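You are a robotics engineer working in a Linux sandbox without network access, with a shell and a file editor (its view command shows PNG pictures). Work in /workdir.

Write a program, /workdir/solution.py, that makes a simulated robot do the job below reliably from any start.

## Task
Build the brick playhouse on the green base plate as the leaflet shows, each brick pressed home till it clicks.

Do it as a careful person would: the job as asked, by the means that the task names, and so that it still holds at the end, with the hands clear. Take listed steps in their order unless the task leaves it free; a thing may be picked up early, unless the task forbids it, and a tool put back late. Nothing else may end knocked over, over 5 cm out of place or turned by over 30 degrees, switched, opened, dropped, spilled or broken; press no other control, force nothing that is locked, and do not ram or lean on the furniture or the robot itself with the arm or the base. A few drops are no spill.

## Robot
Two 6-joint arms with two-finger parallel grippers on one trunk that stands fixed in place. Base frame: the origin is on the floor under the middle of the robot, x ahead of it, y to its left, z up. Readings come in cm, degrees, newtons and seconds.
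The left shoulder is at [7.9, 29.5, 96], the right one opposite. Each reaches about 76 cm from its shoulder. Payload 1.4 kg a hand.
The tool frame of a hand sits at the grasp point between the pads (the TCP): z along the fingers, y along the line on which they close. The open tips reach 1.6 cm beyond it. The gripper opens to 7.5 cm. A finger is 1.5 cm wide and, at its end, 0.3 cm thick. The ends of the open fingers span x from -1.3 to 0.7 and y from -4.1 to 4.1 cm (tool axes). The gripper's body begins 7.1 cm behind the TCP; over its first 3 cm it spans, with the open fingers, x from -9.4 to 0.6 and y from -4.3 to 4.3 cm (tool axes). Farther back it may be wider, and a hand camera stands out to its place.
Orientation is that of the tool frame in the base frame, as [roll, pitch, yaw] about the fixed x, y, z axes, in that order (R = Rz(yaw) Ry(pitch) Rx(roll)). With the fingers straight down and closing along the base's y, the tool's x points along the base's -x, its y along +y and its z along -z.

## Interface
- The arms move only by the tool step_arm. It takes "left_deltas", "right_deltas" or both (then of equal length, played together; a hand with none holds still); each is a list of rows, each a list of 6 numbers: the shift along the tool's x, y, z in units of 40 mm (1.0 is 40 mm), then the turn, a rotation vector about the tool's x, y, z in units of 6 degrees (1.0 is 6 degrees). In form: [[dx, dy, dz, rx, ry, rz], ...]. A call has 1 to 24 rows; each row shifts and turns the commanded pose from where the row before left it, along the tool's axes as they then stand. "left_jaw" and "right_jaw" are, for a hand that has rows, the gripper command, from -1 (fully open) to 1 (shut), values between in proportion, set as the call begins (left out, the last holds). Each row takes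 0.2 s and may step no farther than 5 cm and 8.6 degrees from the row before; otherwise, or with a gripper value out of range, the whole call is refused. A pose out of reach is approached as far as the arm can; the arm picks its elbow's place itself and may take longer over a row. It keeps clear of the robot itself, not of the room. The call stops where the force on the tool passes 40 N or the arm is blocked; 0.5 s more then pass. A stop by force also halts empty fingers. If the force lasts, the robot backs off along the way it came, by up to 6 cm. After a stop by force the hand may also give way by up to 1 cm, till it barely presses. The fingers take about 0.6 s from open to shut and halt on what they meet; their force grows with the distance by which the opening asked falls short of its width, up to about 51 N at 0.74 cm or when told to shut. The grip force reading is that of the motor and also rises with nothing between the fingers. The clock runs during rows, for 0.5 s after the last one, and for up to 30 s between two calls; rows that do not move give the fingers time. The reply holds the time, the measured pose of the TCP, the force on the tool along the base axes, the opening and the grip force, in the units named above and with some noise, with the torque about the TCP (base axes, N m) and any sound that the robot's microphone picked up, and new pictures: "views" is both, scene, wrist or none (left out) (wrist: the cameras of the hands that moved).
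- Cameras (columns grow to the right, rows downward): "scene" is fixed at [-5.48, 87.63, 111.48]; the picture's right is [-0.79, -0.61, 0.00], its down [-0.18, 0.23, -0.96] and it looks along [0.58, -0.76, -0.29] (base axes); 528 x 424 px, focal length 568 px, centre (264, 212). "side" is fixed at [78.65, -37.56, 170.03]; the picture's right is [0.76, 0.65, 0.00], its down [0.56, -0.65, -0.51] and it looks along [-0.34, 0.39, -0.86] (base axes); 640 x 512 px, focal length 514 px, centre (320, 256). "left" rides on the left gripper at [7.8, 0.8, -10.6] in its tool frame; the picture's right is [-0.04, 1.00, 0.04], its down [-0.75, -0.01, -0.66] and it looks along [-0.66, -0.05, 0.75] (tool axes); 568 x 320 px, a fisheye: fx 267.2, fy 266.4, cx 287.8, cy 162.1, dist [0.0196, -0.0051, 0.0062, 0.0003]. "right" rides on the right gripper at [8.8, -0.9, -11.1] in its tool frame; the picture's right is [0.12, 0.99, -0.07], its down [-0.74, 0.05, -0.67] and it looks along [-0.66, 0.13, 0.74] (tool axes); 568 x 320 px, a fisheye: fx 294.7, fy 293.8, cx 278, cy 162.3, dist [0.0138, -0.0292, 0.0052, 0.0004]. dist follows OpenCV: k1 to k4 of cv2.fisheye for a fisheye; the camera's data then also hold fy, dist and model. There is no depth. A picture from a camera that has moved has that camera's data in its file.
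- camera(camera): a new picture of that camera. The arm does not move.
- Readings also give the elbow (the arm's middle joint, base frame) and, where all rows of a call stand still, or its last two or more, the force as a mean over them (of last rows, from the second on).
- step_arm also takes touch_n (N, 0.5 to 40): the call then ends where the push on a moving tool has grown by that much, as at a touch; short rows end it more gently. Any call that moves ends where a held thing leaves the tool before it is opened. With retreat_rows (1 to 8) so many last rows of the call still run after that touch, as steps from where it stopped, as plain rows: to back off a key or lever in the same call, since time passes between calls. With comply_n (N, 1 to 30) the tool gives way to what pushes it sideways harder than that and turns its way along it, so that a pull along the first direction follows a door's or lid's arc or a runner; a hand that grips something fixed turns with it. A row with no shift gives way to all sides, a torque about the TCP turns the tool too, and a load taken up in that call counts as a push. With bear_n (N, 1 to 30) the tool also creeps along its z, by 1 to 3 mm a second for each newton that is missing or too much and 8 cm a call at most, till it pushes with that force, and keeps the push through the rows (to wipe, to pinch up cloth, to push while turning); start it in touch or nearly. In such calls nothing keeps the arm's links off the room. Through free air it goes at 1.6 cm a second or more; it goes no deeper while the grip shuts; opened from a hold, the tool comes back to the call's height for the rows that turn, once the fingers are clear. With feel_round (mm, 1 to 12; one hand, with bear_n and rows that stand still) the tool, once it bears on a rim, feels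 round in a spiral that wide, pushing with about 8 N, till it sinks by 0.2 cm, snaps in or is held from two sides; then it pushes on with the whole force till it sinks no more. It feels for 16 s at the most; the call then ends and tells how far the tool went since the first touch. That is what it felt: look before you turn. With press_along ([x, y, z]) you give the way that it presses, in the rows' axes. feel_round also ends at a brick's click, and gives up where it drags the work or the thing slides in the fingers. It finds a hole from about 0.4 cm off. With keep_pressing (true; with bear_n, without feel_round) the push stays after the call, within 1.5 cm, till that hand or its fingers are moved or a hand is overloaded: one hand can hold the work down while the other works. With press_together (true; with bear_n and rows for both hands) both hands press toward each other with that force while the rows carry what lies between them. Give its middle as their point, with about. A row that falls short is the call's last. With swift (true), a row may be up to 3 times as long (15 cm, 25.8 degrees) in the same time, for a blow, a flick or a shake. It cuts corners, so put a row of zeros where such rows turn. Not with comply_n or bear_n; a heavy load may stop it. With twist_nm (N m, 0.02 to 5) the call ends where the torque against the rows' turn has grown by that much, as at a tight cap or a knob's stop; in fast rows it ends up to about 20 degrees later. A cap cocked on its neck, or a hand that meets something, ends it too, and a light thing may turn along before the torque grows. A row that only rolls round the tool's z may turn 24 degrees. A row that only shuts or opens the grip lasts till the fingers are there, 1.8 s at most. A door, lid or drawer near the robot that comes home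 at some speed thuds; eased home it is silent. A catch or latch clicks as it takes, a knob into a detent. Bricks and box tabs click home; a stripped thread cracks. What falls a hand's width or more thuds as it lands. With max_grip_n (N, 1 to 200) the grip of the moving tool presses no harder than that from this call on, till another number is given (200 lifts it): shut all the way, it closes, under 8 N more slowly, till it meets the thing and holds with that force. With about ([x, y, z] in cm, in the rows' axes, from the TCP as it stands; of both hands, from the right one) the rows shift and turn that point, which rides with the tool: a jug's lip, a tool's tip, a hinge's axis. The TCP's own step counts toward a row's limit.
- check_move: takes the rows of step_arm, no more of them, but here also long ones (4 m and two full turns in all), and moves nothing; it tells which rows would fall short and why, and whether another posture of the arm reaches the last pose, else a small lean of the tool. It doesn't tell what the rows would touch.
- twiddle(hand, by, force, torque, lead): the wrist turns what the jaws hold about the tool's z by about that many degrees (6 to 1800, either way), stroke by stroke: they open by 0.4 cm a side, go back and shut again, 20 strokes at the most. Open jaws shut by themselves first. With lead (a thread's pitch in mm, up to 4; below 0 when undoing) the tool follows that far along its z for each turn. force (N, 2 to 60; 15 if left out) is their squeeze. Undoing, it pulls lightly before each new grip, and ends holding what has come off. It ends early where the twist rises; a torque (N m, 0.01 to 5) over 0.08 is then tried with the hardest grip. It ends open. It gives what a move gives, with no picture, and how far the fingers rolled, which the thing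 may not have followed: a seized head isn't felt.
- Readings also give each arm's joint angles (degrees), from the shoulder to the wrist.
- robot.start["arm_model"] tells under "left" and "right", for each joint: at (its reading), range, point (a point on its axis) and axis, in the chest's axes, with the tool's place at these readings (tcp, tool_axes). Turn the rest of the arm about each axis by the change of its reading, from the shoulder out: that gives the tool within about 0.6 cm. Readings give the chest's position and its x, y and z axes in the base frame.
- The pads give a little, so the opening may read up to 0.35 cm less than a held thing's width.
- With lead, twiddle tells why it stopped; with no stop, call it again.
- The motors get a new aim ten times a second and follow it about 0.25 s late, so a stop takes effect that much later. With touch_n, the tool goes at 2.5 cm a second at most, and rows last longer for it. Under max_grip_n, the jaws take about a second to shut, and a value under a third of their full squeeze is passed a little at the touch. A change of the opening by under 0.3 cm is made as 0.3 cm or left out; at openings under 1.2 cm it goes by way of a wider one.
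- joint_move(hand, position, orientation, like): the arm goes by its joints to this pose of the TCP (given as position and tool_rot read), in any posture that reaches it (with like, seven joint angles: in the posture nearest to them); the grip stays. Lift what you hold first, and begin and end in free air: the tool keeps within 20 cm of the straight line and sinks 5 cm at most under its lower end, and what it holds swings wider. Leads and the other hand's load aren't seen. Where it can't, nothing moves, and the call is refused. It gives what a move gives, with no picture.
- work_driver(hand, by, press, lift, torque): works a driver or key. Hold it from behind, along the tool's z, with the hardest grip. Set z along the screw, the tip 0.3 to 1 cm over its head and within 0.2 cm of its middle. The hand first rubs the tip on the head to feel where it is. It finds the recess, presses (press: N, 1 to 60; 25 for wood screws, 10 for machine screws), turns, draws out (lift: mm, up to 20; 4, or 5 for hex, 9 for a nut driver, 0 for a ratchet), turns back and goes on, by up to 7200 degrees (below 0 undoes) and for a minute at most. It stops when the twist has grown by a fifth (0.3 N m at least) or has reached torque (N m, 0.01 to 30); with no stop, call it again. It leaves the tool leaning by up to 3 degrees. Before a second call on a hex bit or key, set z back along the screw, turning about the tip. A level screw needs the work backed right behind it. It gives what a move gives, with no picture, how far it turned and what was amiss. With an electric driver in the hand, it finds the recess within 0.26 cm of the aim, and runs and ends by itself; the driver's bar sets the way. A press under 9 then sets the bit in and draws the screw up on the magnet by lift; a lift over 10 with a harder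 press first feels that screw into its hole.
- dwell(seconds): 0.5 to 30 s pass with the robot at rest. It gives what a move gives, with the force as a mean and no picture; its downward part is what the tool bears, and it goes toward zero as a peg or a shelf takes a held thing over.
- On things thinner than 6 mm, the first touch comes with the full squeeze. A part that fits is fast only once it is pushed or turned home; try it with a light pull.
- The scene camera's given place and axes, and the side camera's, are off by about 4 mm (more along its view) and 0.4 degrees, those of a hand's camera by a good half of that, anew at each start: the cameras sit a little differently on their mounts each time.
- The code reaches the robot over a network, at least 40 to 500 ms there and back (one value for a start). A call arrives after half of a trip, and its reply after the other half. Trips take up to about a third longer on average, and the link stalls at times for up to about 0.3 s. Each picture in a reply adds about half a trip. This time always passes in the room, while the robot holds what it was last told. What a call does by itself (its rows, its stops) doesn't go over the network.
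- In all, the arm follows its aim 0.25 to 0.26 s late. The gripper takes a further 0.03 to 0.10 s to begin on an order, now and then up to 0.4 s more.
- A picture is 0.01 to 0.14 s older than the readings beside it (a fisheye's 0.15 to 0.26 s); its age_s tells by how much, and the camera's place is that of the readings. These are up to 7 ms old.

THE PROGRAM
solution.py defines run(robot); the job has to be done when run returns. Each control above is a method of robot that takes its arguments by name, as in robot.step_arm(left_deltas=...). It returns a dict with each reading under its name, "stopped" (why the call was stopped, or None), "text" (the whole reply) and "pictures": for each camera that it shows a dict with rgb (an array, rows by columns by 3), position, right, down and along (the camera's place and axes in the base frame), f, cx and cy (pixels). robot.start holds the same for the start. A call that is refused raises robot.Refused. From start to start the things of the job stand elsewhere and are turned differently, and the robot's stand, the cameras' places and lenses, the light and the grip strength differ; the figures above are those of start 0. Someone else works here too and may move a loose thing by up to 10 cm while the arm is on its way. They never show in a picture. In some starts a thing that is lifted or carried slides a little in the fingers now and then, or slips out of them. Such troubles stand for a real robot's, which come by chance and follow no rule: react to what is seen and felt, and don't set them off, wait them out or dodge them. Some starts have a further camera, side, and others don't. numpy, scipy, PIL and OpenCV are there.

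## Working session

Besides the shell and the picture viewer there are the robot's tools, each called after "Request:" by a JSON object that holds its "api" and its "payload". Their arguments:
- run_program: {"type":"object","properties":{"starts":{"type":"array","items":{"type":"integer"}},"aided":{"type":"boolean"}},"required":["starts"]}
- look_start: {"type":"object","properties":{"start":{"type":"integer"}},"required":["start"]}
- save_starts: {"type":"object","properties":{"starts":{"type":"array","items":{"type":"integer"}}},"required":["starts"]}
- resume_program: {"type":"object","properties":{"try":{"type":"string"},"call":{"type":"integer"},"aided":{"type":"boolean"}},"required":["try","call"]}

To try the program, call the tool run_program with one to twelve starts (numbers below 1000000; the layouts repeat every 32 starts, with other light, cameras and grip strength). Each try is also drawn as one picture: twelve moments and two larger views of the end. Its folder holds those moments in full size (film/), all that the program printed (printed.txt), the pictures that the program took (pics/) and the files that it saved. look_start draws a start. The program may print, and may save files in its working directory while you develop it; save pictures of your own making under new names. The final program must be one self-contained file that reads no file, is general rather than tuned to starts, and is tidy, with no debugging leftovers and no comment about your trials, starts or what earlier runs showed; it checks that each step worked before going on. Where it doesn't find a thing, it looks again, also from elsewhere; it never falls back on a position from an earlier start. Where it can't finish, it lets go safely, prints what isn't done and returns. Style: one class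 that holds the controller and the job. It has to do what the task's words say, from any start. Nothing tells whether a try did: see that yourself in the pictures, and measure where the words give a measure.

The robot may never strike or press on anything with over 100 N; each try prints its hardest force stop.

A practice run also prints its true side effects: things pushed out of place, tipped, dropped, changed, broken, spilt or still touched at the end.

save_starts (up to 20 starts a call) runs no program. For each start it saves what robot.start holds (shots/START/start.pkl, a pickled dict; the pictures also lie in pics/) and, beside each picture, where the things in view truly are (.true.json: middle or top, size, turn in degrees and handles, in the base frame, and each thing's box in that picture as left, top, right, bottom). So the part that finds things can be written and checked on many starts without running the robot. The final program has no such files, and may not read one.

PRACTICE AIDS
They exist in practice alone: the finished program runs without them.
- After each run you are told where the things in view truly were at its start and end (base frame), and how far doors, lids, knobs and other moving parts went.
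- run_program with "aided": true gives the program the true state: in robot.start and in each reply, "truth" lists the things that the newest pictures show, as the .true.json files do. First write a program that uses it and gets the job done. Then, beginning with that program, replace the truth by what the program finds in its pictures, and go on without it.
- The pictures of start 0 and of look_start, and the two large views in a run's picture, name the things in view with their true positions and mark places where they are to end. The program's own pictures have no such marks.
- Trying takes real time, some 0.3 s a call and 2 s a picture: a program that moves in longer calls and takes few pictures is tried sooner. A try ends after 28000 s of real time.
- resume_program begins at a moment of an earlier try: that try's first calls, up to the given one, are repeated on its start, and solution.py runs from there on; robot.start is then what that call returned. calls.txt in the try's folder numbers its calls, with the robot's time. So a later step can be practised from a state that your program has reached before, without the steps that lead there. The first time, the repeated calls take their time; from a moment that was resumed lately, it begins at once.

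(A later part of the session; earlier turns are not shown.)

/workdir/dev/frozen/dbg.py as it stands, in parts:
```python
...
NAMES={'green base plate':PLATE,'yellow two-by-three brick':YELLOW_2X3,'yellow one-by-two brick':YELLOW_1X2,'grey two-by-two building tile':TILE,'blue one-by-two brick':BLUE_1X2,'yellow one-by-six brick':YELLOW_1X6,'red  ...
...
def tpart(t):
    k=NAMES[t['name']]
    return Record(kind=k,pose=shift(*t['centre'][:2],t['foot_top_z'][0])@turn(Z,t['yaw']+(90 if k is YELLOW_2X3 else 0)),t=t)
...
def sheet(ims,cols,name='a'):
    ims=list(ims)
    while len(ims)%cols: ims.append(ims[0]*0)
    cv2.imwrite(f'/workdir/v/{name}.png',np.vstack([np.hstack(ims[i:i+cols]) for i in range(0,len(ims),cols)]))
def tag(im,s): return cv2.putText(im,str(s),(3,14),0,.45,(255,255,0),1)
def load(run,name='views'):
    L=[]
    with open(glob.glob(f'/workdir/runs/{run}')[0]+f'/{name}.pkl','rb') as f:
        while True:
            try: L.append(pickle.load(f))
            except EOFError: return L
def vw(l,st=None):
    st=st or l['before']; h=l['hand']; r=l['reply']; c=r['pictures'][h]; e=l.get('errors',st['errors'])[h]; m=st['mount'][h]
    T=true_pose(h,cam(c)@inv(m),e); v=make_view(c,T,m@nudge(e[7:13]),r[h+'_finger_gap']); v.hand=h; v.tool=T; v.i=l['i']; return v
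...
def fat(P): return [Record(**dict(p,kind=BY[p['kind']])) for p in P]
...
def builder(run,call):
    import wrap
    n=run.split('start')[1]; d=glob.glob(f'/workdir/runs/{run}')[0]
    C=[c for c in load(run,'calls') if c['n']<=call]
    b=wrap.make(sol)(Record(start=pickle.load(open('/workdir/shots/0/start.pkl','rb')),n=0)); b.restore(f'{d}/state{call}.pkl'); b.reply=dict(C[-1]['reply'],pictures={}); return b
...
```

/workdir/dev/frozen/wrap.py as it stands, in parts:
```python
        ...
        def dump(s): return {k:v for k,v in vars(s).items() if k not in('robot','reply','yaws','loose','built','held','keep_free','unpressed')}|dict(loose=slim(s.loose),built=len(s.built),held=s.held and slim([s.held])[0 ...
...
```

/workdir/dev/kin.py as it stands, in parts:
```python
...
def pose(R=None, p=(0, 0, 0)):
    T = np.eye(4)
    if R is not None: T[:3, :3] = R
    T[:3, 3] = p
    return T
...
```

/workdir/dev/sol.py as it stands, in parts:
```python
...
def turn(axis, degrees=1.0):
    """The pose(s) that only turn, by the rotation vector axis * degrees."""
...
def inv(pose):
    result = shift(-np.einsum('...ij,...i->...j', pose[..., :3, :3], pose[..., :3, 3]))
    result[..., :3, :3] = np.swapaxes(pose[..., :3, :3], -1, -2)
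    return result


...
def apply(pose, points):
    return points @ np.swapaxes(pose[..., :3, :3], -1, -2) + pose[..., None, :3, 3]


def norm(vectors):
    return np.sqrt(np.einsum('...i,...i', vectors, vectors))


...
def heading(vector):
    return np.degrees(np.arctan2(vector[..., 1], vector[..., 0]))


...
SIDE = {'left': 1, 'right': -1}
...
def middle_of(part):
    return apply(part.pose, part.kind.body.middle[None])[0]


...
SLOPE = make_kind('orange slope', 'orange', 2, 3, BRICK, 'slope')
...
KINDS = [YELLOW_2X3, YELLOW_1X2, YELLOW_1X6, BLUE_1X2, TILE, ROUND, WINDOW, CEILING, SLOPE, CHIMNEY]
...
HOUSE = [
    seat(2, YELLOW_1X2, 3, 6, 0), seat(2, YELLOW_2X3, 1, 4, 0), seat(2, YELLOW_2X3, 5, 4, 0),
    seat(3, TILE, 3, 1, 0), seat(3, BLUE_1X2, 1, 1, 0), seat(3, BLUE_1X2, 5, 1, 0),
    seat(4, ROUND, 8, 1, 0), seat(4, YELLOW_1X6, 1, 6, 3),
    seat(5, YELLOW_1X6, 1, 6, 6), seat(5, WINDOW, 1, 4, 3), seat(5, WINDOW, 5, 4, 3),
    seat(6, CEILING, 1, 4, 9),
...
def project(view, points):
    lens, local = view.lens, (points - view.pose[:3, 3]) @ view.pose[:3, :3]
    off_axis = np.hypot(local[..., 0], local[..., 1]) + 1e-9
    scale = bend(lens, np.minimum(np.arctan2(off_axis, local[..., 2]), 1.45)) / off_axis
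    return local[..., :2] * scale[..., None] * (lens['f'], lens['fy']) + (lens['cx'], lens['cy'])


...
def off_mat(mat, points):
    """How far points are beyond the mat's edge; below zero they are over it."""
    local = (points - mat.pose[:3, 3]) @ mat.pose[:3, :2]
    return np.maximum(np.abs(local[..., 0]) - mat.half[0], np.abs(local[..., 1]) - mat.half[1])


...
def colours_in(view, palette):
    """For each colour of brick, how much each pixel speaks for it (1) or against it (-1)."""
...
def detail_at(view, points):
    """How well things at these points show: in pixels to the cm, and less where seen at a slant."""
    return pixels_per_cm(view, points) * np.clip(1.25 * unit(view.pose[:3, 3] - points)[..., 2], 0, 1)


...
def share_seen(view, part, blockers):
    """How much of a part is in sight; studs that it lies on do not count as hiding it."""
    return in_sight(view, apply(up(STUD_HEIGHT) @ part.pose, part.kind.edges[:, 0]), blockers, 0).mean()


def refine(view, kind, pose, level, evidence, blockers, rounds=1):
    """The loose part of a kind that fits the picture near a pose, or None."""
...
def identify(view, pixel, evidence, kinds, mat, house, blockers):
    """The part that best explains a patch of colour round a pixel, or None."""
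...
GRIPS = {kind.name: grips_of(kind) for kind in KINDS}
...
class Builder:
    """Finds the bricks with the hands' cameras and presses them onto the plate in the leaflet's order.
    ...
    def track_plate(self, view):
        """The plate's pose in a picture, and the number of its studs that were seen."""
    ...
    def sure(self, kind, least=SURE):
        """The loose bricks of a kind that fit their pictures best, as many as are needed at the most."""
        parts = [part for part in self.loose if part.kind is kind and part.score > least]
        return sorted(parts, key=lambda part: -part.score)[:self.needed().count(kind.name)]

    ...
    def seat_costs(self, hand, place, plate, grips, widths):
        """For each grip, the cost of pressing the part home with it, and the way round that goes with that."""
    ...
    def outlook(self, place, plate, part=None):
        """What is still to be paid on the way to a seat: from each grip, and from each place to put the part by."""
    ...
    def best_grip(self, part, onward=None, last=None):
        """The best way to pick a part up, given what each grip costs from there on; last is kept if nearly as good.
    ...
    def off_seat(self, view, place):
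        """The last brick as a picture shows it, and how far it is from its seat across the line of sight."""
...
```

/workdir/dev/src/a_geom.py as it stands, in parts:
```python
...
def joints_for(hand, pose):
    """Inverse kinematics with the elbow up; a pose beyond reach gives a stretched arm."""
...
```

```bash
cd /workdir/dev; cat > twood2.py <<'E'
from dbg import *
S=[]
for d in sorted(glob.glob('/workdir/runs/03[013]*')+glob.glob('/workdir/runs/02[56]*')):
    run=d.split('/')[-1]; n={}
    for l in load(run):
        st=l['before']
        if not st['palette']: continue
        v=None
        for t in l['reply'].get('truth',[]):
            k=NAMES.get(t['name'])
            if not k or k.colour not in('yellow','orange') or t['tilt']>4 or off_mat(st['mat'],np.array(t['centre']))<.5 or t['foot_top_z'][0]>st['mat'].pose[2,3]: continue
            key=tuple(np.round(t['centre']))
            if n.get(key,0)>=3: continue
            v=v or vw(l); p=tpart(t)
            if detail_at(v,middle_of(p))>10 and share_seen(v,p,[])>.8:
                n[key]=n.get(key,0)+1; S.append((run,l,t))
pickle.dump(S,open('/tmp/wood.pkl','wb')); print(len(S))
E
time python twood2.py
cat > twood3.py <<'E'
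from dbg import *
S=pickle.load(open('/tmp/wood.pkl','rb')); R=[]; ims=[]
for run,l,t in S:
    v=vw(l); pal=l['before']['palette'][v.hand]
    if not hasattr(pal,'yellow'): continue
    p=tpart(t); C=sol.colours_in(v,pal); ev=C[p.kind.colour]*v.open
    q=max((refine(v,p.kind,p.pose@turn(Z,a),True,ev,[],2) or Record(score=0) for a in ((0,90,180,270) if p.kind is SLOPE else (0,))),key=lambda q:q.score)
    f=identify(v,project(v,middle_of(p)),{c:C[c]*v.open for c in('yellow','orange')},[k for k in KINDS if k.colour in('yellow','orange')],l['before']['mat'],[],[])
    good=bool(f and f.kind is p.kind and q.score and norm(middle_of(f)-middle_of(q))<.3)
    R.append((q.score,good))
    if q.score<.72 or not good:
        u=project(v,middle_of(p)).astype(int); cut=lambda a:cv2.copyMakeBorder(a,99,99,99,99,0)[u[1]+44:u[1]+154,u[0]+29:u[0]+169]
        ims+=[tag(cut(v.lens['rgb'][...,::-1]).copy(),f'{run[-3:]} {q.score:.2f} {good:d}'),cut(np.dstack([(ev*127+128).astype('u1')]*3))]
R=np.array(R); print(len(R),np.percentile(R[:,0],(5,20,50)),R[:,1].mean(),len(ims)//2); sheet(ims[:48],8)
E
time python twood3.py
```

```text
87
55 [0.14 0.25 0.48] 0.45454545454545453 36
real	1m0.460s
user	1m45.666s
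sys	0m11.304s

real	0m15.935s
user	0m22.403s
sys	0m0.391s
```

View /workdir/v/a.png

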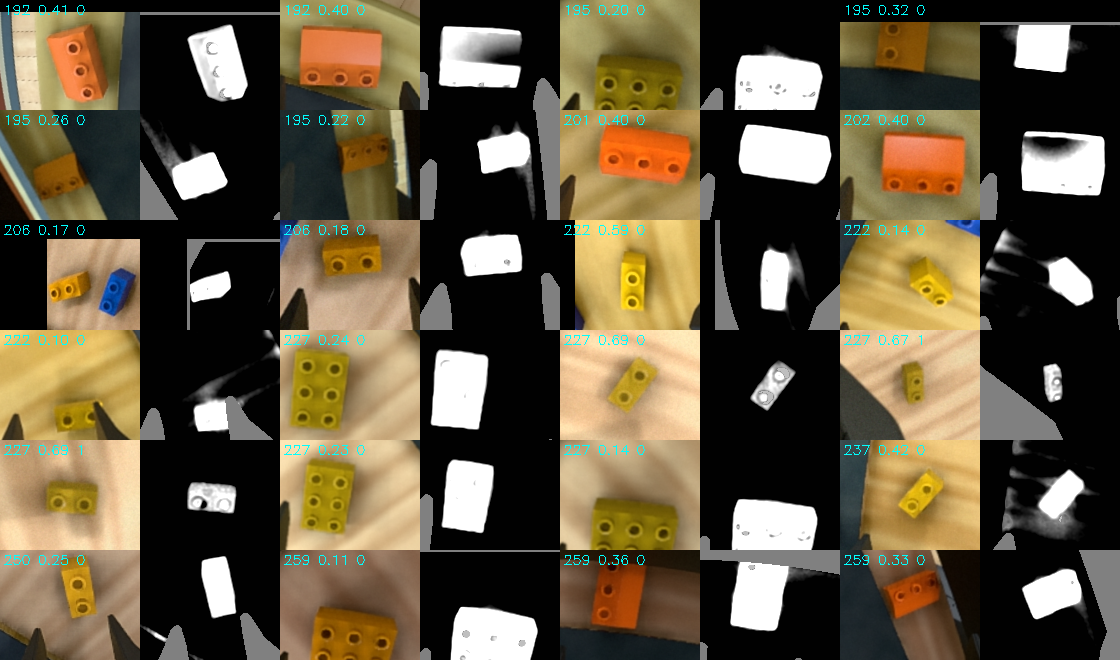

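```bash
cd /workdir/dev; cat > t1.py <<'E'
from dbg import *
b=builder('033_start291',216); place=HOUSE[6]
print('plate',b.plate[:3,3],heading(b.plate[:3,0]),'seat',(b.plate@place.pose)[:3,3],'mat',b.mat.pose[:3,3],b.mat.half)
part=b.sure(place.kind)[0]; print(middle_of(part),part.score)
print([(p.kind.name,middle_of(p).round(1).tolist(),round(float(p.score),2)) for p in b.loose])
o=b.outlook(place,b.plate,part); g=GRIPS[place.kind.name]
for h in SIDE: print(h,o.onward[h].min(),b.seat_costs(h,place,b.plate,g.poses,g.widths)[0].min())
print(o.from_stop.min(),b.best_grip(part).cost,b.best_grip(part,o.onward).cost)
E
python t1.py; grep -E "site|slid|survey" ../runs/033_start291/log.txt ../runs/033_start263/log.txt; cat src/p_site.py; ./cl 033_start263 306 324
```

```text
plate [44.42 -2.36 73.96] 0.9632291003890666 seat [50.87 -5.45 74.6 ] mat [ 37.41 -11.25  73.92] [16.04 42.53]
[27.58  3.48 75.  ] 0.8541397734127041
[('orange slope', [38.1, -16.5, 75.0], 0.85), ('white 3x6 plate', [24.2, -14.5, 73.7], 0.81), ('white window', [22.3, -22.4, 75.6], 0.85), ('yellow 1x6 brick', [30.0, -26.1, 74.6], 0.87), ('red round brick', [27.6, 3.5, 75.0], 0.85), ('orange slope', [43.9, -24.2, 75.0], 0.87), ('orange slope', [17.5, -36.7, 74.1], 0.75), ('orange slope', [29.2, 19.0, 74.8], 0.86), ('yellow 2x3 brick', [20.8, 21.6, 74.8], 0.74), ('yellow 1x6 brick', [19.9, -45.3, 74.7], 0.85), ('dark grey 2x2 brick', [28.9, -49.0, 74.9], 0.81), ('white window', [21.2, 32.0, 74.8], 0.58), ('white 3x6 plate', [54.1, -6.9, 75.9], 0.58)]
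left 103.000000841593 1011.7022253217476
right 103.00002735301902 1000.4797844516245
103.0 0.007515189081196887 103.00751670661887
../runs/033_start291/log.txt:[54|23] survey {} [0.74 0.75 0.76 0.77] mat [16.04 42.53]
../runs/033_start291/log.txt:[54|23] site [44.63 -1.75] 1 -> [44.63 -1.75] 1 [ 8.49 12.79  8.49] 0
../runs/033_start263/log.txt:[47|21] survey {} [0.73 0.77 0.78 0.81] mat [16.21 42.67]
../runs/033_start263/log.txt:[47|21] site [55.86 -8.72] 44 -> [44.97 -1.81] 96 [65.92 77.25 29.63] 2
../runs/033_start263/log.txt:[98|29] slid [48.03 -1.18] 93
../runs/033_start263/log.txt:[111|31] slid [45.73 -1.74] 95

    # ------------------------------------------------------------ where to build

    def site_costs(self, sites):
        """What it would cost to build the house with the plate at each of these poses."""
        pitches = turn(Z, [[0], [180]]) @ turn(Y, np.array([-34, -22, -11, 0, 11, 22, 34]))
        grips = pitches.reshape(-1, 4, 4) @ FINGERS_DOWN @ up(-TIP)
        tips = np.array([shift(HOUSE[n].pose[:3, 3] + rise * Z)
                         for n, rise in ((1, 0.5), (4, 2), (6, 2), (2, 0.5), (13, 4), (14, 4), (17, 4))])
        fetching = []
        for hand in SIDE:
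            seats = 2 * self.costs(hand, sites[:, None, None] @ tips[:, None] @ grips).min(axis=2)
            away = np.array([norm((middle_of(part) - SHOULDER[hand])[:2]) for part in self.loose])
            fetching.append(np.minimum(seats, 60)[..., None] + (REGRIP + 1) * np.clip((away - 48) / 10, 0, 1))
        return np.min(fetching, axis=0).mean(axis=1).sum(axis=1)

    def slides_to(self, sites):
        """The plate's poses on the way to each site, either way round, and which loose bricks lie in that way."""
        shares = np.linspace(0, 1, 9)
        angles = (heading(sites[:, :3, 0]) - heading(self.plate[:3, 0]) + 90) % 180 - 90
        ways = (shift((sites - self.plate)[:, None, :3, 3] * (1, 1, 0) * shares[:, None]) @ self.plate
                @ turn(Z, np.outer(angles, shares)))
        room = [outside(PLATE.body, apply(inv(ways), apply(part.pose, part.kind.edges[::5, 0])) * (1, 1, 0)).min(axis=2)
                for part in self.loose]
        return ways, (np.reshape(room, (-1, len(sites), 9)) < 0.5 + 0.9 * shares ** 2)[..., 1:].any(axis=2).T

    def best_pinch(self, way):
        """The best hand and grip on the plate's studs for sliding it along a way, and their cost."""
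        grips, options = pinches_of(PLATE), []
        for hand in SIDE:
            costs = self.costs(hand, np.array([way[0], up(3) @ way[0], way[4], way[-1]])[:, None] @ grips).sum(axis=0) / 2
            usable = costs < NEVER / 2
            room = part_clearance(self.loose, apply(way[::4, None] @ grips[usable], hand_points(6, 2)))
            costs[usable] += tightness(room.min(axis=(0, 2), initial=3) - 0.5)
            costs += norm(grips[:, :2, 3]) / 20
            options.append(Record(hand=hand, grip=grips[costs.argmin()], cost=costs.min()))
        return min(options, key=lambda option: option.cost)

    def choose_site(self):
        """Where to build: where the plate lies, unless the arms reach another place on the mat much better."""
        depth, width = self.mat.half
        spots = apply(self.mat.pose, grid(np.arange(7 - depth, depth - 7, 2.5), np.arange(-16, 17, 4), [0]))
        sites = (shift(spots)[:, None] @ turn(Z, heading(self.mat.pose[:3, 0]) + np.arange(0, 360, 18))).reshape(-1, 4, 4)
        sites = sites[off_mat(self.mat, apply(sites, PLATE.body.corners)).max(axis=1) < -0.5]
        ways, blocking = self.slides_to(sites)
        costs = self.site_costs(sites) + SLIDE + norm((sites - self.plate)[:, :2, 3]) / 5
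        costs += blocking @ [REGRIP + self.best_grip(part).cost for part in self.loose]
        here = self.plate @ turn(Z, [0, 180])
        best = min(zip(self.site_costs(here), here), key=lambda option: option[0])
        for index in np.argsort(costs)[:40]:
            if costs[index] < best[0] - 1:
                option = costs[index] + self.best_pinch(ways[index]).cost, sites[index]
                best = min(best, option, key=lambda option: option[0])
        return best[1]

    def set_plate(self):
        """Takes the next step in bringing the plate to a good site. Tells whether it is there."""
        if self.site is None:
            self.site = self.choose_site()
        (way,), (blocking,) = self.slides_to(self.site[None])
        self.keep_free = [Record(kind=PLATE, pose=pose) for pose in way]
        if self.held:
            self.put_by(self.site)
        elif norm((way[-1] - way[0])[:2, 3]) < 2.5 and way[-1, :3, 0] @ way[0, :3, 0] > 0.97:
            self.keep_free = []
            self.plate = self.plate @ turn(Z, 180 * (self.plate[:3, 0] @ self.site[:3, 0] < 0))
            return True
        elif blocking.any():
            self.move_aside(min(itertools.compress(self.loose, blocking),
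                                key=lambda part: self.best_grip(part).cost), self.site)
        else:
            self.slide_plate(way)
        return False

    def slide_plate(self, way):
        """Pinches a line of the plate's studs and leads it along a way."""
        pinch = self.best_pinch(way)
        if pinch.cost > DEAD_END:
            self.site = None
            raise RuntimeError('there is no way to grip the base plate')
        hand, grip = pinch.hand, pinch.grip
        self.attempt = Record(hand=hand, pose=way[0] @ grip)
        self.travel(hand, up(2.5) @ way[0] @ grip, opening(PINCH))
        plate = self.sight_house(self.picture(hand))
        if not alike(plate, way[0]):
            self.site = None
            raise RuntimeError('the base plate has been moved')
        self.touches += 1
        self.reach_between_studs(hand, plate @ grip)
        self.play(hand, [], gap=PINCH - 1, pause=2)
        if abs(self.gap(hand) - PINCH + 0.1) < 0.3:
            self.push(hand, way[1:] @ inv(way[0]) @ self.tool(hand), TIP * Z, -3 * Z, stride=1, pause=1)
        self.follow(hand, [self.tool(hand)])
        self.plate = way[norm((way @ grip - self.tool(hand))[:, :2, 3]).argmin()]
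        self.let_go(hand, self.gap(hand) + 0.42)
        self.scan(self.look_at(self.plate[:3, 3], 24, hand=hand))
        if alike(self.plate, way[0]):
            raise RuntimeError('the base plate has not come along')
306 r 0 [38.7  9.8 81.3] lag [0.1 0.1 0.4] sl 16 gap 1.48 F [-2. -1.  0.] slack 20   
307 r 10 [49.8  0.1 81.6] lag [0.1 0.1 0.2] sl 12 gap 1.48 F [-2. -2.  0.] slack 2   
308 r 0 [49.8  0.1 81.6] lag [0.1 0.1 0.2] sl 12 gap 1.48 F [-2. -2. -0.] slack 2   
309 r 1 [50.7  0.3 81.3] lag [ 0.1 -0.1  0.2] sl 12 gap 1.48 F [-4. -3.  2.] slack -12   
310 r 1 [50.8  0.2 81.4] lag [ 0.1 -0.1  0.1] sl 11 gap 1.48 F [ 0. -0.  1.] slack -14   
311 r 0 [50.8  0.2 81.4] lag [ 0.1 -0.1  0.1] sl 11 gap 1.48 F [ 0. -0.  0.] slack -14   
312 r 1 [51.  -0.  81.3] lag [ 0.1 -0.2  0.2] sl 11 gap 1.48 F [ 3.  3. -2.] slack -13   
313 r 1 [51.  -0.1 81.3] lag [ 0.1 -0.1  0.2] sl 11 gap 1.48 F [-3. -2.  2.] slack -16   
314 r 1 [51.  -0.1 81.4] lag [ 0.1 -0.1  0.2] sl 12 gap 1.48 F [-2. -1.  0.] slack -13   
315 r 1 [50.9 -0.  81.4] lag [ 0.2 -0.2  0.2] sl 12 gap 1.48 F [-3. -2.  2.] slack -15   
316 r 1 [51.1 -0.1 81.4] lag [ 0.2 -0.1  0.2] sl 12 gap 1.48 F [-0. -0.  0.] slack -16   
317 r 1 [51.2 -0.3 81.4] lag [0.1 0.  0.2] sl 11 gap 1.48 F [-0. -0.  2.] slack -16   
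318 r 1 [50.7 -0.2 80.9] lag [0.5 0.1 0.6] sl 12 gap 1.48 F [-1.  0.  2.] slack -16   
319 r 12 [50.5 -0.3 79.8] lag [ 0.7 -0.2 -0.7] sl 11 gap 1.48 F [-0.  0. -2.] slack -16   ["right hand out of reach, approached as far as the arm can: row 1 (row 1: the arm can't take that pose from this posture; short by 0.4 cm and 0.0 degrees)"]
320 r 13 [51.6 -0.5 81.2] lag [-0.4 -0.1 -2.1] sl 11 gap 1.48 F [-2. -0. -4.] slack -16   ["right hand out of reach, approached as far as the arm can: row 4 (row 4: the arm can't take that pose from this posture; short by 0.8 cm and 0.0 degrees)"]
321 r 11 [50.9 -1.2 82.6] lag [-2.3 -0.  -2.4] sl 12 gap 1.48 F [5. 4. 3.] slack -1   ['right hand out of reach, approached as far as the arm can: row 1 (row 1: joint 3, 4 at its end (1 is at the shoulder); short by 1.4 cm and 3.0 degrees)']
322 r 6 [50.9 -1.1 82.4] lag [-2.2 -0.1 -2.2] sl 12 gap 1.48 F [-3. -2. -2.] slack 2   ['right hand out of reach, approached as far as the arm can: row 1 (row 1: joint 3, 4 at its end (1 is at the shoulder); short by 0.6 cm and 0.0 degrees)']
323 r 6 [50.7 -1.1 82.2] lag [-2.1 -0.1 -2. ] sl 12 gap 1.48 F [3. 2. 1.] slack 2   ['right hand out of reach, approached as far as the arm can: row 1 (row 1: joint 3, 4 at its end (1 is at the shoulder); short by 0.6 cm and 0.0 degrees)']
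324 r 21 [50.5 -1.6 81.6] lag [ -2.9 -27.3  -0.4] sl 7 gap 1.48 F [2. 2. 0.] slack 0   ['right hand out of reach, approached as far as the arm can: row 1 (row 1: joint 3, 4 at its end (1 is at the shoulder); short by 0.3 cm and 1.0 degrees)']
```

```bash
cd /workdir/dev; sed -n '/the arms/,$p' src/a_geom.py; cat > t1.py <<'E'
from dbg import *
C=load('033_start263','calls')
for p,c in zip(C,C[1:]):
    if c['n']>=316:
        print(c['n'],np.round(c['reply']['right_joint angles']),joints_for('right',c['reading']).round(),'aim0',joints_for('right',c['aims'][0]).round(),joints_for('right',c['aims'][min(1,len(c['aims'])-1)]).round(), re.findall('row \d+: .*',c['reply']['text']))
print(c['reply']['text'][:600])
E
python t1.py | tr -s ' '
```

```text
# ---------------------------------------------------------------- the arms

SIDE = {'left': 1, 'right': -1}
OTHER = {'left': 'right', 'right': 'left'}
SHOULDER = {hand: np.array([6.0, 30.0 * side, 96.0]) for hand, side in SIDE.items()}
SHOULDER_OUT, UPPER_ARM, FOREARM, WRIST_DROP = 2.0, 26.4, (24.5, 0.0, 6.0), 7.4
WRIST_TO_TOOL = np.array([4.4, 0.0, 16.63])
JOINT_LOW = np.array([-140, -60, 30, -84, 8, -114])
JOINT_HIGH = np.array([140, 110, 168, 84, 172, 114])
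JOINT_SPRING = np.array([80.0, 80.0, 80.0, 10.0, 10.0, 10.0])      # N m per radian
FINGERS_DOWN = turn(Y, 180)
TIP, FULL_GAP = 1.6, 7.5


def tool_pose(hand, joints):
    """Forward kinematics."""
    side, q = SIDE[hand], np.moveaxis(np.asarray(joints, float), -1, 0)
    return (shift(SHOULDER[hand]) @ turn(Z, -side * q[0]) @ shift(SHOULDER_OUT, 0, 0)
            @ turn(Y, q[1]) @ up(UPPER_ARM) @ turn(Y, q[2] - 90) @ shift(FOREARM)
            @ turn(Y, q[3] - 90) @ up(-WRIST_DROP) @ turn(X, side * (q[4] - 90))
            @ turn(Z, side * q[5]) @ FINGERS_DOWN @ shift(WRIST_TO_TOOL))


def joints_for(hand, pose):
    """Inverse kinematics with the elbow up; a pose beyond reach gives a stretched arm."""
    side = SIDE[hand]
    wrist = pose[..., :3, 3] - pose[..., :3, :3] @ WRIST_TO_TOOL - SHOULDER[hand]
    swing = heading(wrist)
    m = turn(Z, -swing) @ pose @ FINGERS_DOWN
    pitch = np.arctan2(m[..., 0, 2], m[..., 2, 2])
    out = norm(wrist[..., :2]) - SHOULDER_OUT + WRIST_DROP * np.sin(pitch)
    rise = wrist[..., 2] + WRIST_DROP * np.cos(pitch)
    fore = norm(FOREARM)
    bend = np.arccos(np.clip((out ** 2 + rise ** 2 - UPPER_ARM ** 2 - fore ** 2)
                             / (2 * UPPER_ARM * fore), -1, 1))
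    shoulder = np.arctan2(out, rise) - np.arctan2(fore * np.sin(bend), UPPER_ARM + fore * np.cos(bend))
    elbow = bend + np.arctan2(FOREARM[2], FOREARM[0])
    return np.degrees(np.stack([
        -side * np.radians(swing), shoulder, elbow, pitch - shoulder - elbow + np.pi,
        np.pi / 2 - side * np.arcsin(np.clip(m[..., 1, 2], -1, 1)),
        side * np.arctan2(m[..., 1, 0], m[..., 1, 1])], axis=-1))


def slack(hand, pose):
    """How far the nearest joint is from its end at a pose; below zero it is out of reach."""
    joints = joints_for(hand, pose)
    return np.minimum(joints - JOINT_LOW, JOINT_HIGH - joints).min(axis=-1)


def pushing_aim(hand, pose, point, force):
    """The aim at which the joints' springs, held at pose, push with force at a point of the tool."""
    joints = joints_for(hand, pose)
    places = apply(tool_pose(hand, joints + 0.01 * np.eye(7, 6)), point[None])[:, 0]
    levers = (places[:6] - places[6]) / np.radians(0.01) / 100
    return tool_pose(hand, joints + np.degrees(levers @ force / JOINT_SPRING))


# What an arm's readings leave out, and how large each may be: turns about the wrist, the pitch axis and
# the vertical; a shift; a roll of the tool; the shift and turn of the camera on its bracket.
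ERROR_SPREAD = np.array([3, 3, 3, 0.15, 0.4, 0.2, 3, 0.12, 0.12, 0.18, 0.25, 0.25, 0.25])


def true_pose(hand, reading, errors):
    """Where the tool really is when it reads as it does."""
    q = np.moveaxis(joints_for(hand, reading), -1, 0)
    swing = turn(Z, -SIDE[hand] * q[0])
    wrist = swing @ turn(Y, q[1] + q[2] + q[3] - 180)
    twist = wrist[..., :3, 0] * errors[0] + swing[..., :3, 1:3] @ errors[1:3]
    pose = turn(twist) @ reading @ turn(Z, errors[6])
    pose[..., :3, 3] = reading[..., :3, 3] + swing[..., :3, :3] @ errors[3:6]
    return pose


def reading_for(hand, pose, errors, rounds=3):
    """The inverse of true_pose."""
    reading = pose
    for _ in range(rounds):
        reading = reading @ np.linalg.solve(true_pose(hand, reading, errors), pose)
    return reading


def arm_errors(sightings, guess):
    """The errors of both arms with which the plate, as sighted, lies level and keeps still unless touched."""
    hands, readings, mounts, plates, touches = (np.array([getattr(sighting, name) for sighting in sightings])
                                                for name in ('hand', 'reading', 'mount', 'plate', 'touches'))
    noise = np.maximum(norm(plates[:, :3, 3]) / 22, 1)[:, None]

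    def misfit(numbers):
        poses = np.empty_like(plates)
        for hand, errors in zip(SIDE, numbers.reshape(2, -1)):
            own = hands == hand
            if own.any():
                poses[own] = true_pose(hand, readings[own], errors) @ mounts[own] @ nudge(errors[7:]) @ plates[own]
        moves = step_of(inv(poses) @ np.roll(poses, -1, axis=0))[:, [0, 1, 5]] / (0.1, 0.1, 0.3)
        level = np.c_[poses[:, :2, 2] / 0.003, (poses[:, 2, 3] - poses[:, 2, 3].mean()) / 0.08] / noise
        moves = (moves / np.maximum(noise, np.roll(noise, -1)))[:-1][np.diff(touches) == 0]
        softened = [rows / np.sqrt(1 + norm(rows)[:, None] / 2) for rows in (moves, level)]
        return np.r_[np.vstack(softened).ravel(), numbers / np.tile(ERROR_SPREAD, 2)]

    best = least_squares(misfit, np.concatenate([guess[hand] for hand in SIDE]), max_nfev=25)
    return dict(zip(SIDE, best.x.reshape(2, -1)))
316 [ 35. 78. 0. 16. 78. 81. -59.] [ 35. 79. 14. 79. 81. -59.] aim0 [ 35. 78. 14. 78. 82. -60.] [ 35. 78. 14. 78. 82. -60.] []
317 [ 35. 78. 0. 16. 78. 82. -59.] [ 35. 78. 15. 78. 82. -59.] aim0 [ 35. 79. 14. 78. 82. -59.] [ 35. 79. 14. 78. 82. -59.] []
318 [ 35. 80. 0. 14. 79. 81. -59.] [ 35. 80. 14. 79. 81. -59.] aim0 [ 35. 78. 14. 78. 82. -59.] [ 35. 78. 14. 78. 82. -59.] []
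319 [ 35. 81. 0. 13. 79. 82. -59.] [ 35. 79. 17. 77. 82. -59.] aim0 [ 35. 78. 14. 78. 82. -59.] [ 35. 80. 14. 77. 82. -59.] ["row 1: the arm can't take that pose from this posture; short by 0.4 cm and 0.0 degrees)"]
320 [ 34. 80. 0. 12. 79. 82. -60.] [ 34. 78. 16. 77. 82. -60.] aim0 [ 34. 79. 14. 78. 82. -60.] [ 35. 78. 14. 78. 81. -60.] ["row 4: the arm can't take that pose from this posture; short by 0.8 cm and 0.0 degrees)"]
321 [ 34. 84. 0. 1. 87. 82. -60.] [ 34. 71. 27. 74. 82. -60.] aim0 [ 34. 73. 29. 76. 82. -60.] [ 34. 68. 31. 75. 82. -60.] ['row 1: joint 3, 4 at its end (1 is at the shoulder); short by 1.4 cm and 3.0 degrees)']
322 [ 34. 84. 0. 1. 87. 82. -60.] [ 34. 72. 26. 74. 82. -60.] aim0 [ 34. 69. 32. 71. 81. -60.] [ 35. 67. 37. 68. 81. -60.] ['row 1: joint 3, 4 at its end (1 is at the shoulder); short by 0.6 cm and 0.0 degrees)']
323 [ 34. 84. 0. 1. 87. 82. -60.] [ 34. 72. 26. 74. 82. -60.] aim0 [ 34. 70. 32. 71. 82. -60.] [ 35. 68. 37. 68. 81. -60.] ['row 1: joint 3, 4 at its end (1 is at the shoulder); short by 0.6 cm and 0.0 degrees)']
324 [ 34. 84. 0. 2. 87. 82. -58.] [ 34. 73. 25. 76. 81. -58.] aim0 [ 32. 70. 30. 73. 82. -53.] [ 31. 68. 34. 71. 83. -46.] ['row 1: joint 3, 4 at its end (1 is at the shoulder); short by 0.3 cm and 1.0 degrees)']
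325 [ 34. 84. 0. 2. 88. 82. -58.] [ 34. 72. 26. 75. 82. -58.] aim0 [ 34. 70. 29. 76. 81. -58.] [ 34. 67. 30. 76. 81. -58.] ['row 1: joint 3, 4 at its end (1 is at the shoulder); short by 0.9 cm and 1.0 degrees)']
326 [ 33. 84. 0. 1. 88. 82. -58.] [ 33. 72. 25. 76. 81. -58.] aim0 [ 32. 70. 32. 73. 81. -59.] [ 29. 67. 37. 71. 81. -60.] ['row 1: joint 3, 4 at its end (1 is at the shoulder); short by 1.9 cm and 1.0 degrees)']
327 [ 33. 84. 0. 1. 88. 82. -58.] [ 33. 72. 27. 75. 81. -58.] aim0 [ 32. 70. 32. 74. 81. -60.] [ 31. 67. 37. 71. 81. -62.] ['row 1: joint 3, 4 at its end (1 is at the shoulder); short by 1.4 cm and 1.0 degrees)']
328 [ 32. 84. 0. 3. 87. 82. -58.] [ 32. 74. 24. 77. 82. -58.] aim0 [ 32. 69. 32. 73. 81. -59.] [ 30. 67. 37. 71. 81. -60.] ['row 1: joint 3, 4 at its end (1 is at the shoulder); short by 0.9 cm and 0.0 degrees)']
329 [ 32. 84. 0. 1. 88. 82. -58.] [ 32. 72. 26. 76. 82. -58.] aim0 [ 32. 70. 32. 75. 82. -58.] [ 33. 66. 36. 74. 82. -58.] ['row 1: joint 3, 4 at its end (1 is at the shoulder); short by 1.4 cm and 2.0 degrees)']
time: 674.8
left_position: [24.1, 49.94, 100.76]
left_tool_rot: [-177.0, 0.1, -128.4]
left_wrist_force: [0.9, -0.3, 0.3]
left_moment: [0.02, -0.02, -0.02]
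left_finger_gap: 3.17
left_gripper_force: 0.1
left_joint angles: [-49.9, 9.0, 0.0, 88.6, 82.2, 87.0, 1.7]
left_elbow: [10.0, 34.69, 122.09]
right_position: [51.05, -2.85, 81.95]
right_tool_rot: [-179.1, 10.3, -88.7]
right_wrist_force: [1.2, 1.4, 2.0]
right_moment: [0.03, 0.0, 0.0]
right_finger_gap: 1.48
right_gripper_force: 52.2
right_joint angles: [32.5, 84.3, 0.0, 1.4, 88.1, 81.7, -58.3]
right_elbow: [29.81, -14.78, 98.6]
right hand out of/workdir/dev/t1.py:5: SyntaxWarning: invalid escape sequence '\d'
  print(c['n'],np.round(c['reply']['right_joint angles']),joints_for('right',c['reading']).round(),'aim0',joints_for('right',c['aims'][0]).round(),joints_for('right',c['aims'][min(1,len(c['aims'])-1)]).round(), re.findall('row \d+: .*',c['reply']['text']))
```

```bash
cd /workdir/dev; cat > toff.py <<'E'
from dbg import *
R={}
for d in sorted(glob.glob('/workdir/runs/03[13]*')):
    run=d.split('/')[-1]; T=open(d+'/log.txt').read(); L=load(run)
    for blk in re.split(r'(?m)^(?=\[\d+\|\d+\] ===)',T)[1:]:
        n=int(re.match(r'\[(\d+)\|(\d+)\] === (\d+)',blk)[3]); m=re.search(r'\|(\d+)\]   HOME',blk)
        if not m: continue
        l=L[int(m[1])-1]; v=vw(l); st=l['before']; h=v.hand
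        b=Builder.__new__(Builder); vars(b).update(built=HOUSE[:n],unpressed=[HOUSE[n]],palette=st['palette'],plate=st['plate'],mat=st['mat'],loose=fat(st['loose']),held=None,sightings=[Record(hand=h)]*3)
        pose,studs=b.track_plate(v); v.plate=inv(v.pose)@(pose if studs else b.plate)
        part,off=b.off_seat(v,HOUSE[n]); z=(middle_of(part)-apply(v.pose@v.plate@HOUSE[n].pose,part.kind.hull.middle[None])[0])[2] if part else 9
        R.setdefault(n,[]).append((min(off,9),z,studs))
pickle.dump(R,open('/tmp/off.pkl','wb'))
for n,r in R.items():
    r=np.array(r); print(n,len(r),'off',np.sort(r[:,0])[[len(r)//2,-3,-2,-1]],'z',np.sort(r[:,1])[[0,len(r)//2,-3,-2,-1]],'nostuds',(r[:,2]==0).sum())
E
time python toff.py | sed 's/0\././g' | tr -s ' '
```

```text
0 24 off [.02 .04 .04 .05] z [-.36 -.2 -.03 -.03 . ] nostuds 0
1 24 off [.01 .02 .03 .03] z [-.26 -.18 -.13 -.12 -.11] nostuds 0
2 23 off [.02 .02 .02 .03] z [-.25 -.18 -.13 -.13 -.12] nostuds 0
3 23 off [.01 .01 .02 .02] z [-.14 -.08 .02 .03 .05] nostuds 0
4 23 off [.03 .07 .07 .1 ] z [-.5 -.26 -.11 -.07 -.04] nostuds 0
5 22 off [.03 .06 .06 .06] z [-.38 -.16 -.02 -.01 -.01] nostuds 0
6 21 off [.02 .03 .04 .04] z [-.33 -.18 -.13 -.1 -.06] nostuds 0
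7 21 off [.02 .03 .03 .05] z [-.33 -.2 -.14 -.14 -.07] nostuds 0
8 20 off [.02 .03 .04 .04] z [-.28 -.2 -.15 -.15 -.13] nostuds 0
9 20 off [.04 .06 .06 .08] z [-.34 -.21 -.13 -.11 -.11] nostuds 0
10 20 off [.04 .05 .05 .06] z [-.32 -.19 -.11 -.08 -.04] nostuds 0
11 20 off [.02 .08 .29 .45] z [-.23 -.17 -.03 .19 .45] nostuds 0
12 20 off [.03 .06 .08 .16] z [-.42 -.23 -.17 -.15 .25] nostuds 0
13 20 off [.04 .08 .09 .1 ] z [-.24 -.18 -.15 -.14 -.13] nostuds 0
14 20 off [.04 .09 .1 .13] z [-.22 -.17 -.13 -.13 -.11] nostuds 0
15 19 off [.06 .33 .37 .4 ] z [-.26 -.17 -.03 .01 .05] nostuds 0
16 17 off [.2 .36 .37 .44] z [-.23 -.14 -.06 -.02 .58] nostuds 0
17 17 off [.03 .06 .09 .18] z [-.39 -.27 -.24 -.23 -.23] nostuds 0
real	0m47.334s
user	1m28.031s
sys	0m1.367s
```

```bash
cd /workdir/dev; cat ed.py; sed -n 1,12p src/d_find.py; sed -n 30,100p src/d_find.py; grep -n "^HOUSE" -B12 -A14 src/b_parts.py
```

```text
import sys,glob
def rep(old,new,n=1):
    hits=[f for f in sorted(glob.glob('/workdir/dev/src/*.py')) if old in open(f).read()]
    assert len(hits)==1,(len(hits),old[:70])
    s=open(hits[0]).read(); assert n==0 or s.count(old)==n,(s.count(old),old[:70])
    open(hits[0],'w').write(s.replace(old,new))
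def fun(text):
    """replaces the function or method that text defines"""
    import re
    text=text.strip('\n')+'\n'; m=re.match(r'( *)def (\w+)\(',text); ind,name=m.groups()
    pat=re.compile(r'^%sdef %s\(.*?\n(?:(?:%s +.*|)\n)*'%(ind,name,ind),re.M)
    hits=[f for f in sorted(glob.glob('/workdir/dev/src/*.py')) if pat.search(open(f).read())]
    assert len(hits)==1,(name,hits)
    s=open(hits[0]).read(); m=pat.search(s); old=m.group(0); tail=old[len(old.rstrip('\n'))+1:]
    open(hits[0],'w').write(s[:m.start()]+text+tail+s[m.end():])
def show(*names):
    import re
    s=''.join(open(f).read() for f in sorted(glob.glob('/workdir/dev/src/*.py')))
    for name in names:
        m=re.search(r'^( *)def %s\(.*?\n(?:(?:\1 +.*|)\n)*'%name,s,re.M); print(m.group(0).rstrip()+'\n')
if __name__=='__main__': show(*sys.argv[1:])


# ---------------------------------------------------------------- finding the plate and the mat

def green_in(view):
    return view.tint[..., 1] - view.tint[..., ::2].max(axis=2) > 0.055


def dark_in(view):
    return (view.tint[..., 0] - view.tint[..., 2] < 0.05) & (view.light < 330)


    order = np.argsort(gains)[::-1]
    return (shift(moved - middles) @ poses)[order], np.array(gains)[order]


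def standing(pose, seats):
    """The plate at a pose, and the parts in their seats on it."""
    return [Record(kind=PLATE, pose=pose)] + [Record(kind=s.kind, pose=pose @ s.pose) for s in seats]


def fit_house(view, poses, seats, blockers, reaches):
    """The plate's pose near one of some guesses, and the number of studs, its own and its bricks', that bear it out."""
    found = [(0, poses[0], 0)]
    for pose in poses:
        for reach in reaches:
            result = fit(view, standing(pose, seats), pose, (reach, reach, 0.3, 1, 1, 4 * reach), blockers, reach)
            pose = result.motion @ pose if result else pose
        if result and (result.studs > 0.25).sum() > 0.65 * len(result.studs):
            found.append((result.outline.sum() + 4 * result.studs.sum(), pose, (result.studs > 0.25).sum()))
    return max(found, key=lambda entry: entry[0])[1:]


def fit_plate(view, pose, expected, seats, spread, blockers, reach):
    """Like fit_house, from a rough guess.

    The plate's green tells which of its studs is which; where too little of it shows, the expected pose does.
    """
    evidence = (2 * green_in(view) - 1).astype(np.float32)
    lattice = grid(*[(np.arange(16) - 7.5) * PITCH] * 2, [FLAT])
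    slips = (shift(grid(range(-3, 4), range(-3, 4), [0]) * PITCH)[:, None] @ turn(Z, [0, 90, 180, 270])).reshape(-1, 4, 4)
    covered = outside(PLATE.body, apply(inv(slips), lattice)) < 0.1
    for _ in range(3):
        plate, *house = standing(pose, seats)
        result = fit(view, [plate], pose, spread, [*house, *blockers], reach, evidence)
        pose, reach = result.motion @ pose if result else pose, 0.45
        places, change = apply(pose, lattice), step_of(inv(expected) @ pose @ slips)
        seen = sample(evidence, project(view, places)) * in_sight(view, places, [*standing(pose, seats)[1:], *blockers])
        surprise = np.minimum(norm(change[:, :2]), 4 + norm(change[:, :2]) / 10) + norm(change[:, 3:]) / (4 if seats else 20)
        pose = pose @ slips[(covered @ seen - surprise).argmax()]
        if norm((pose - plate.pose)[:3, 3]) < 0.4 and pose[:3, 0] @ plate.pose[:3, 0] > 0.7:
            found = fit_house(view, [pose], seats, blockers, [0.3])
            if found[1]:
                return found
    return pose, 0


def search_plate(view, expected, seats, spread, blockers):
    """Like fit_plate, but anywhere in the picture."""
    green = green_in(view)
    known = view.open & ~paint(view, [apply(part.pose, part.kind.hull.corners) for part in blockers])
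    evidence = (np.where(green, 1, np.where(dark_in(view), -1, -0.3)) * known).astype(np.float32)
    _, _, stats, centres = cv2.connectedComponentsWithStats((green & known).view(np.uint8))
    best = None, 0
    for blob in 1 + np.argsort(-stats[1:, cv2.CC_STAT_AREA])[:2]:
        place = on_level(view, centres[blob], expected[2, 3])
        if stats[blob, cv2.CC_STAT_AREA] > 500 and pixels_per_cm(view, place) > 3.5:
            for reach in (8, 2):
                poses = shift(place) @ turn(Z, heading(expected[:3, 0]) + np.arange(-90, 90, 4))
                poses, _ = slide_onto(view, evidence, PLATE, poses, reach)
                place = poses[0, :3, 3]
            for pose in poses[:3]:
                best = max(best, fit_plate(view, pose, expected, seats, spread, blockers, 1.5),
                           key=lambda found: found[1])
                if best[1] >= 40:
                    return best
    return best


def mat_in(views, plate):
    """The dark rectangle that the plate lies on; its x points away from the robot."""
    cell = 0.5
    places = np.stack(np.meshgrid(np.arange(8, 100, cell), np.arange(-80, 80, cell), plate[2, 3]), axis=-1)[:, :, 0]
128-SLOPE = make_kind('orange slope', 'orange', 2, 3, BRICK, 'slope')
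129-CHIMNEY = make_kind('dark grey 2x2 brick', 'grey', 2, 2, BRICK)
130-KINDS = [YELLOW_2X3, YELLOW_1X2, YELLOW_1X6, BLUE_1X2, TILE, ROUND, WINDOW, CEILING, SLOPE, CHIMNEY]
131-
132-
133-def seat(step, kind, column, row, level, yaw=0):
134-    """A part's place on the plate, by its first column and row and its height in flat plates."""
135-    corner = np.array([column, row]) * PITCH - PLATE.size[:2] / 2
136-    return Record(step=step, kind=kind,
137-                  pose=shift(*(corner + kind.size[:2] / 2), FLAT * (1 + level)) @ turn(Z, yaw))
138-
139-
140:HOUSE = [
141-    seat(2, YELLOW_1X2, 3, 6, 0), seat(2, YELLOW_2X3, 1, 4, 0), seat(2, YELLOW_2X3, 5, 4, 0),
142-    seat(3, TILE, 3, 1, 0), seat(3, BLUE_1X2, 1, 1, 0), seat(3, BLUE_1X2, 5, 1, 0),
143-    seat(4, ROUND, 8, 1, 0), seat(4, YELLOW_1X6, 1, 6, 3),
144-    seat(5, YELLOW_1X6, 1, 6, 6), seat(5, WINDOW, 1, 4, 3), seat(5, WINDOW, 5, 4, 3),
145-    seat(6, CEILING, 1, 4, 9),
146-    seat(7, YELLOW_2X3, 3, 4, 10), seat(7, SLOPE, 1, 4, 10), seat(7, SLOPE, 5, 4, 10, 180),
147-    seat(8, SLOPE, 2, 4, 13), seat(8, SLOPE, 4, 4, 13, 180),
148-    seat(9, CHIMNEY, 3, 5, 16),
149-]
```

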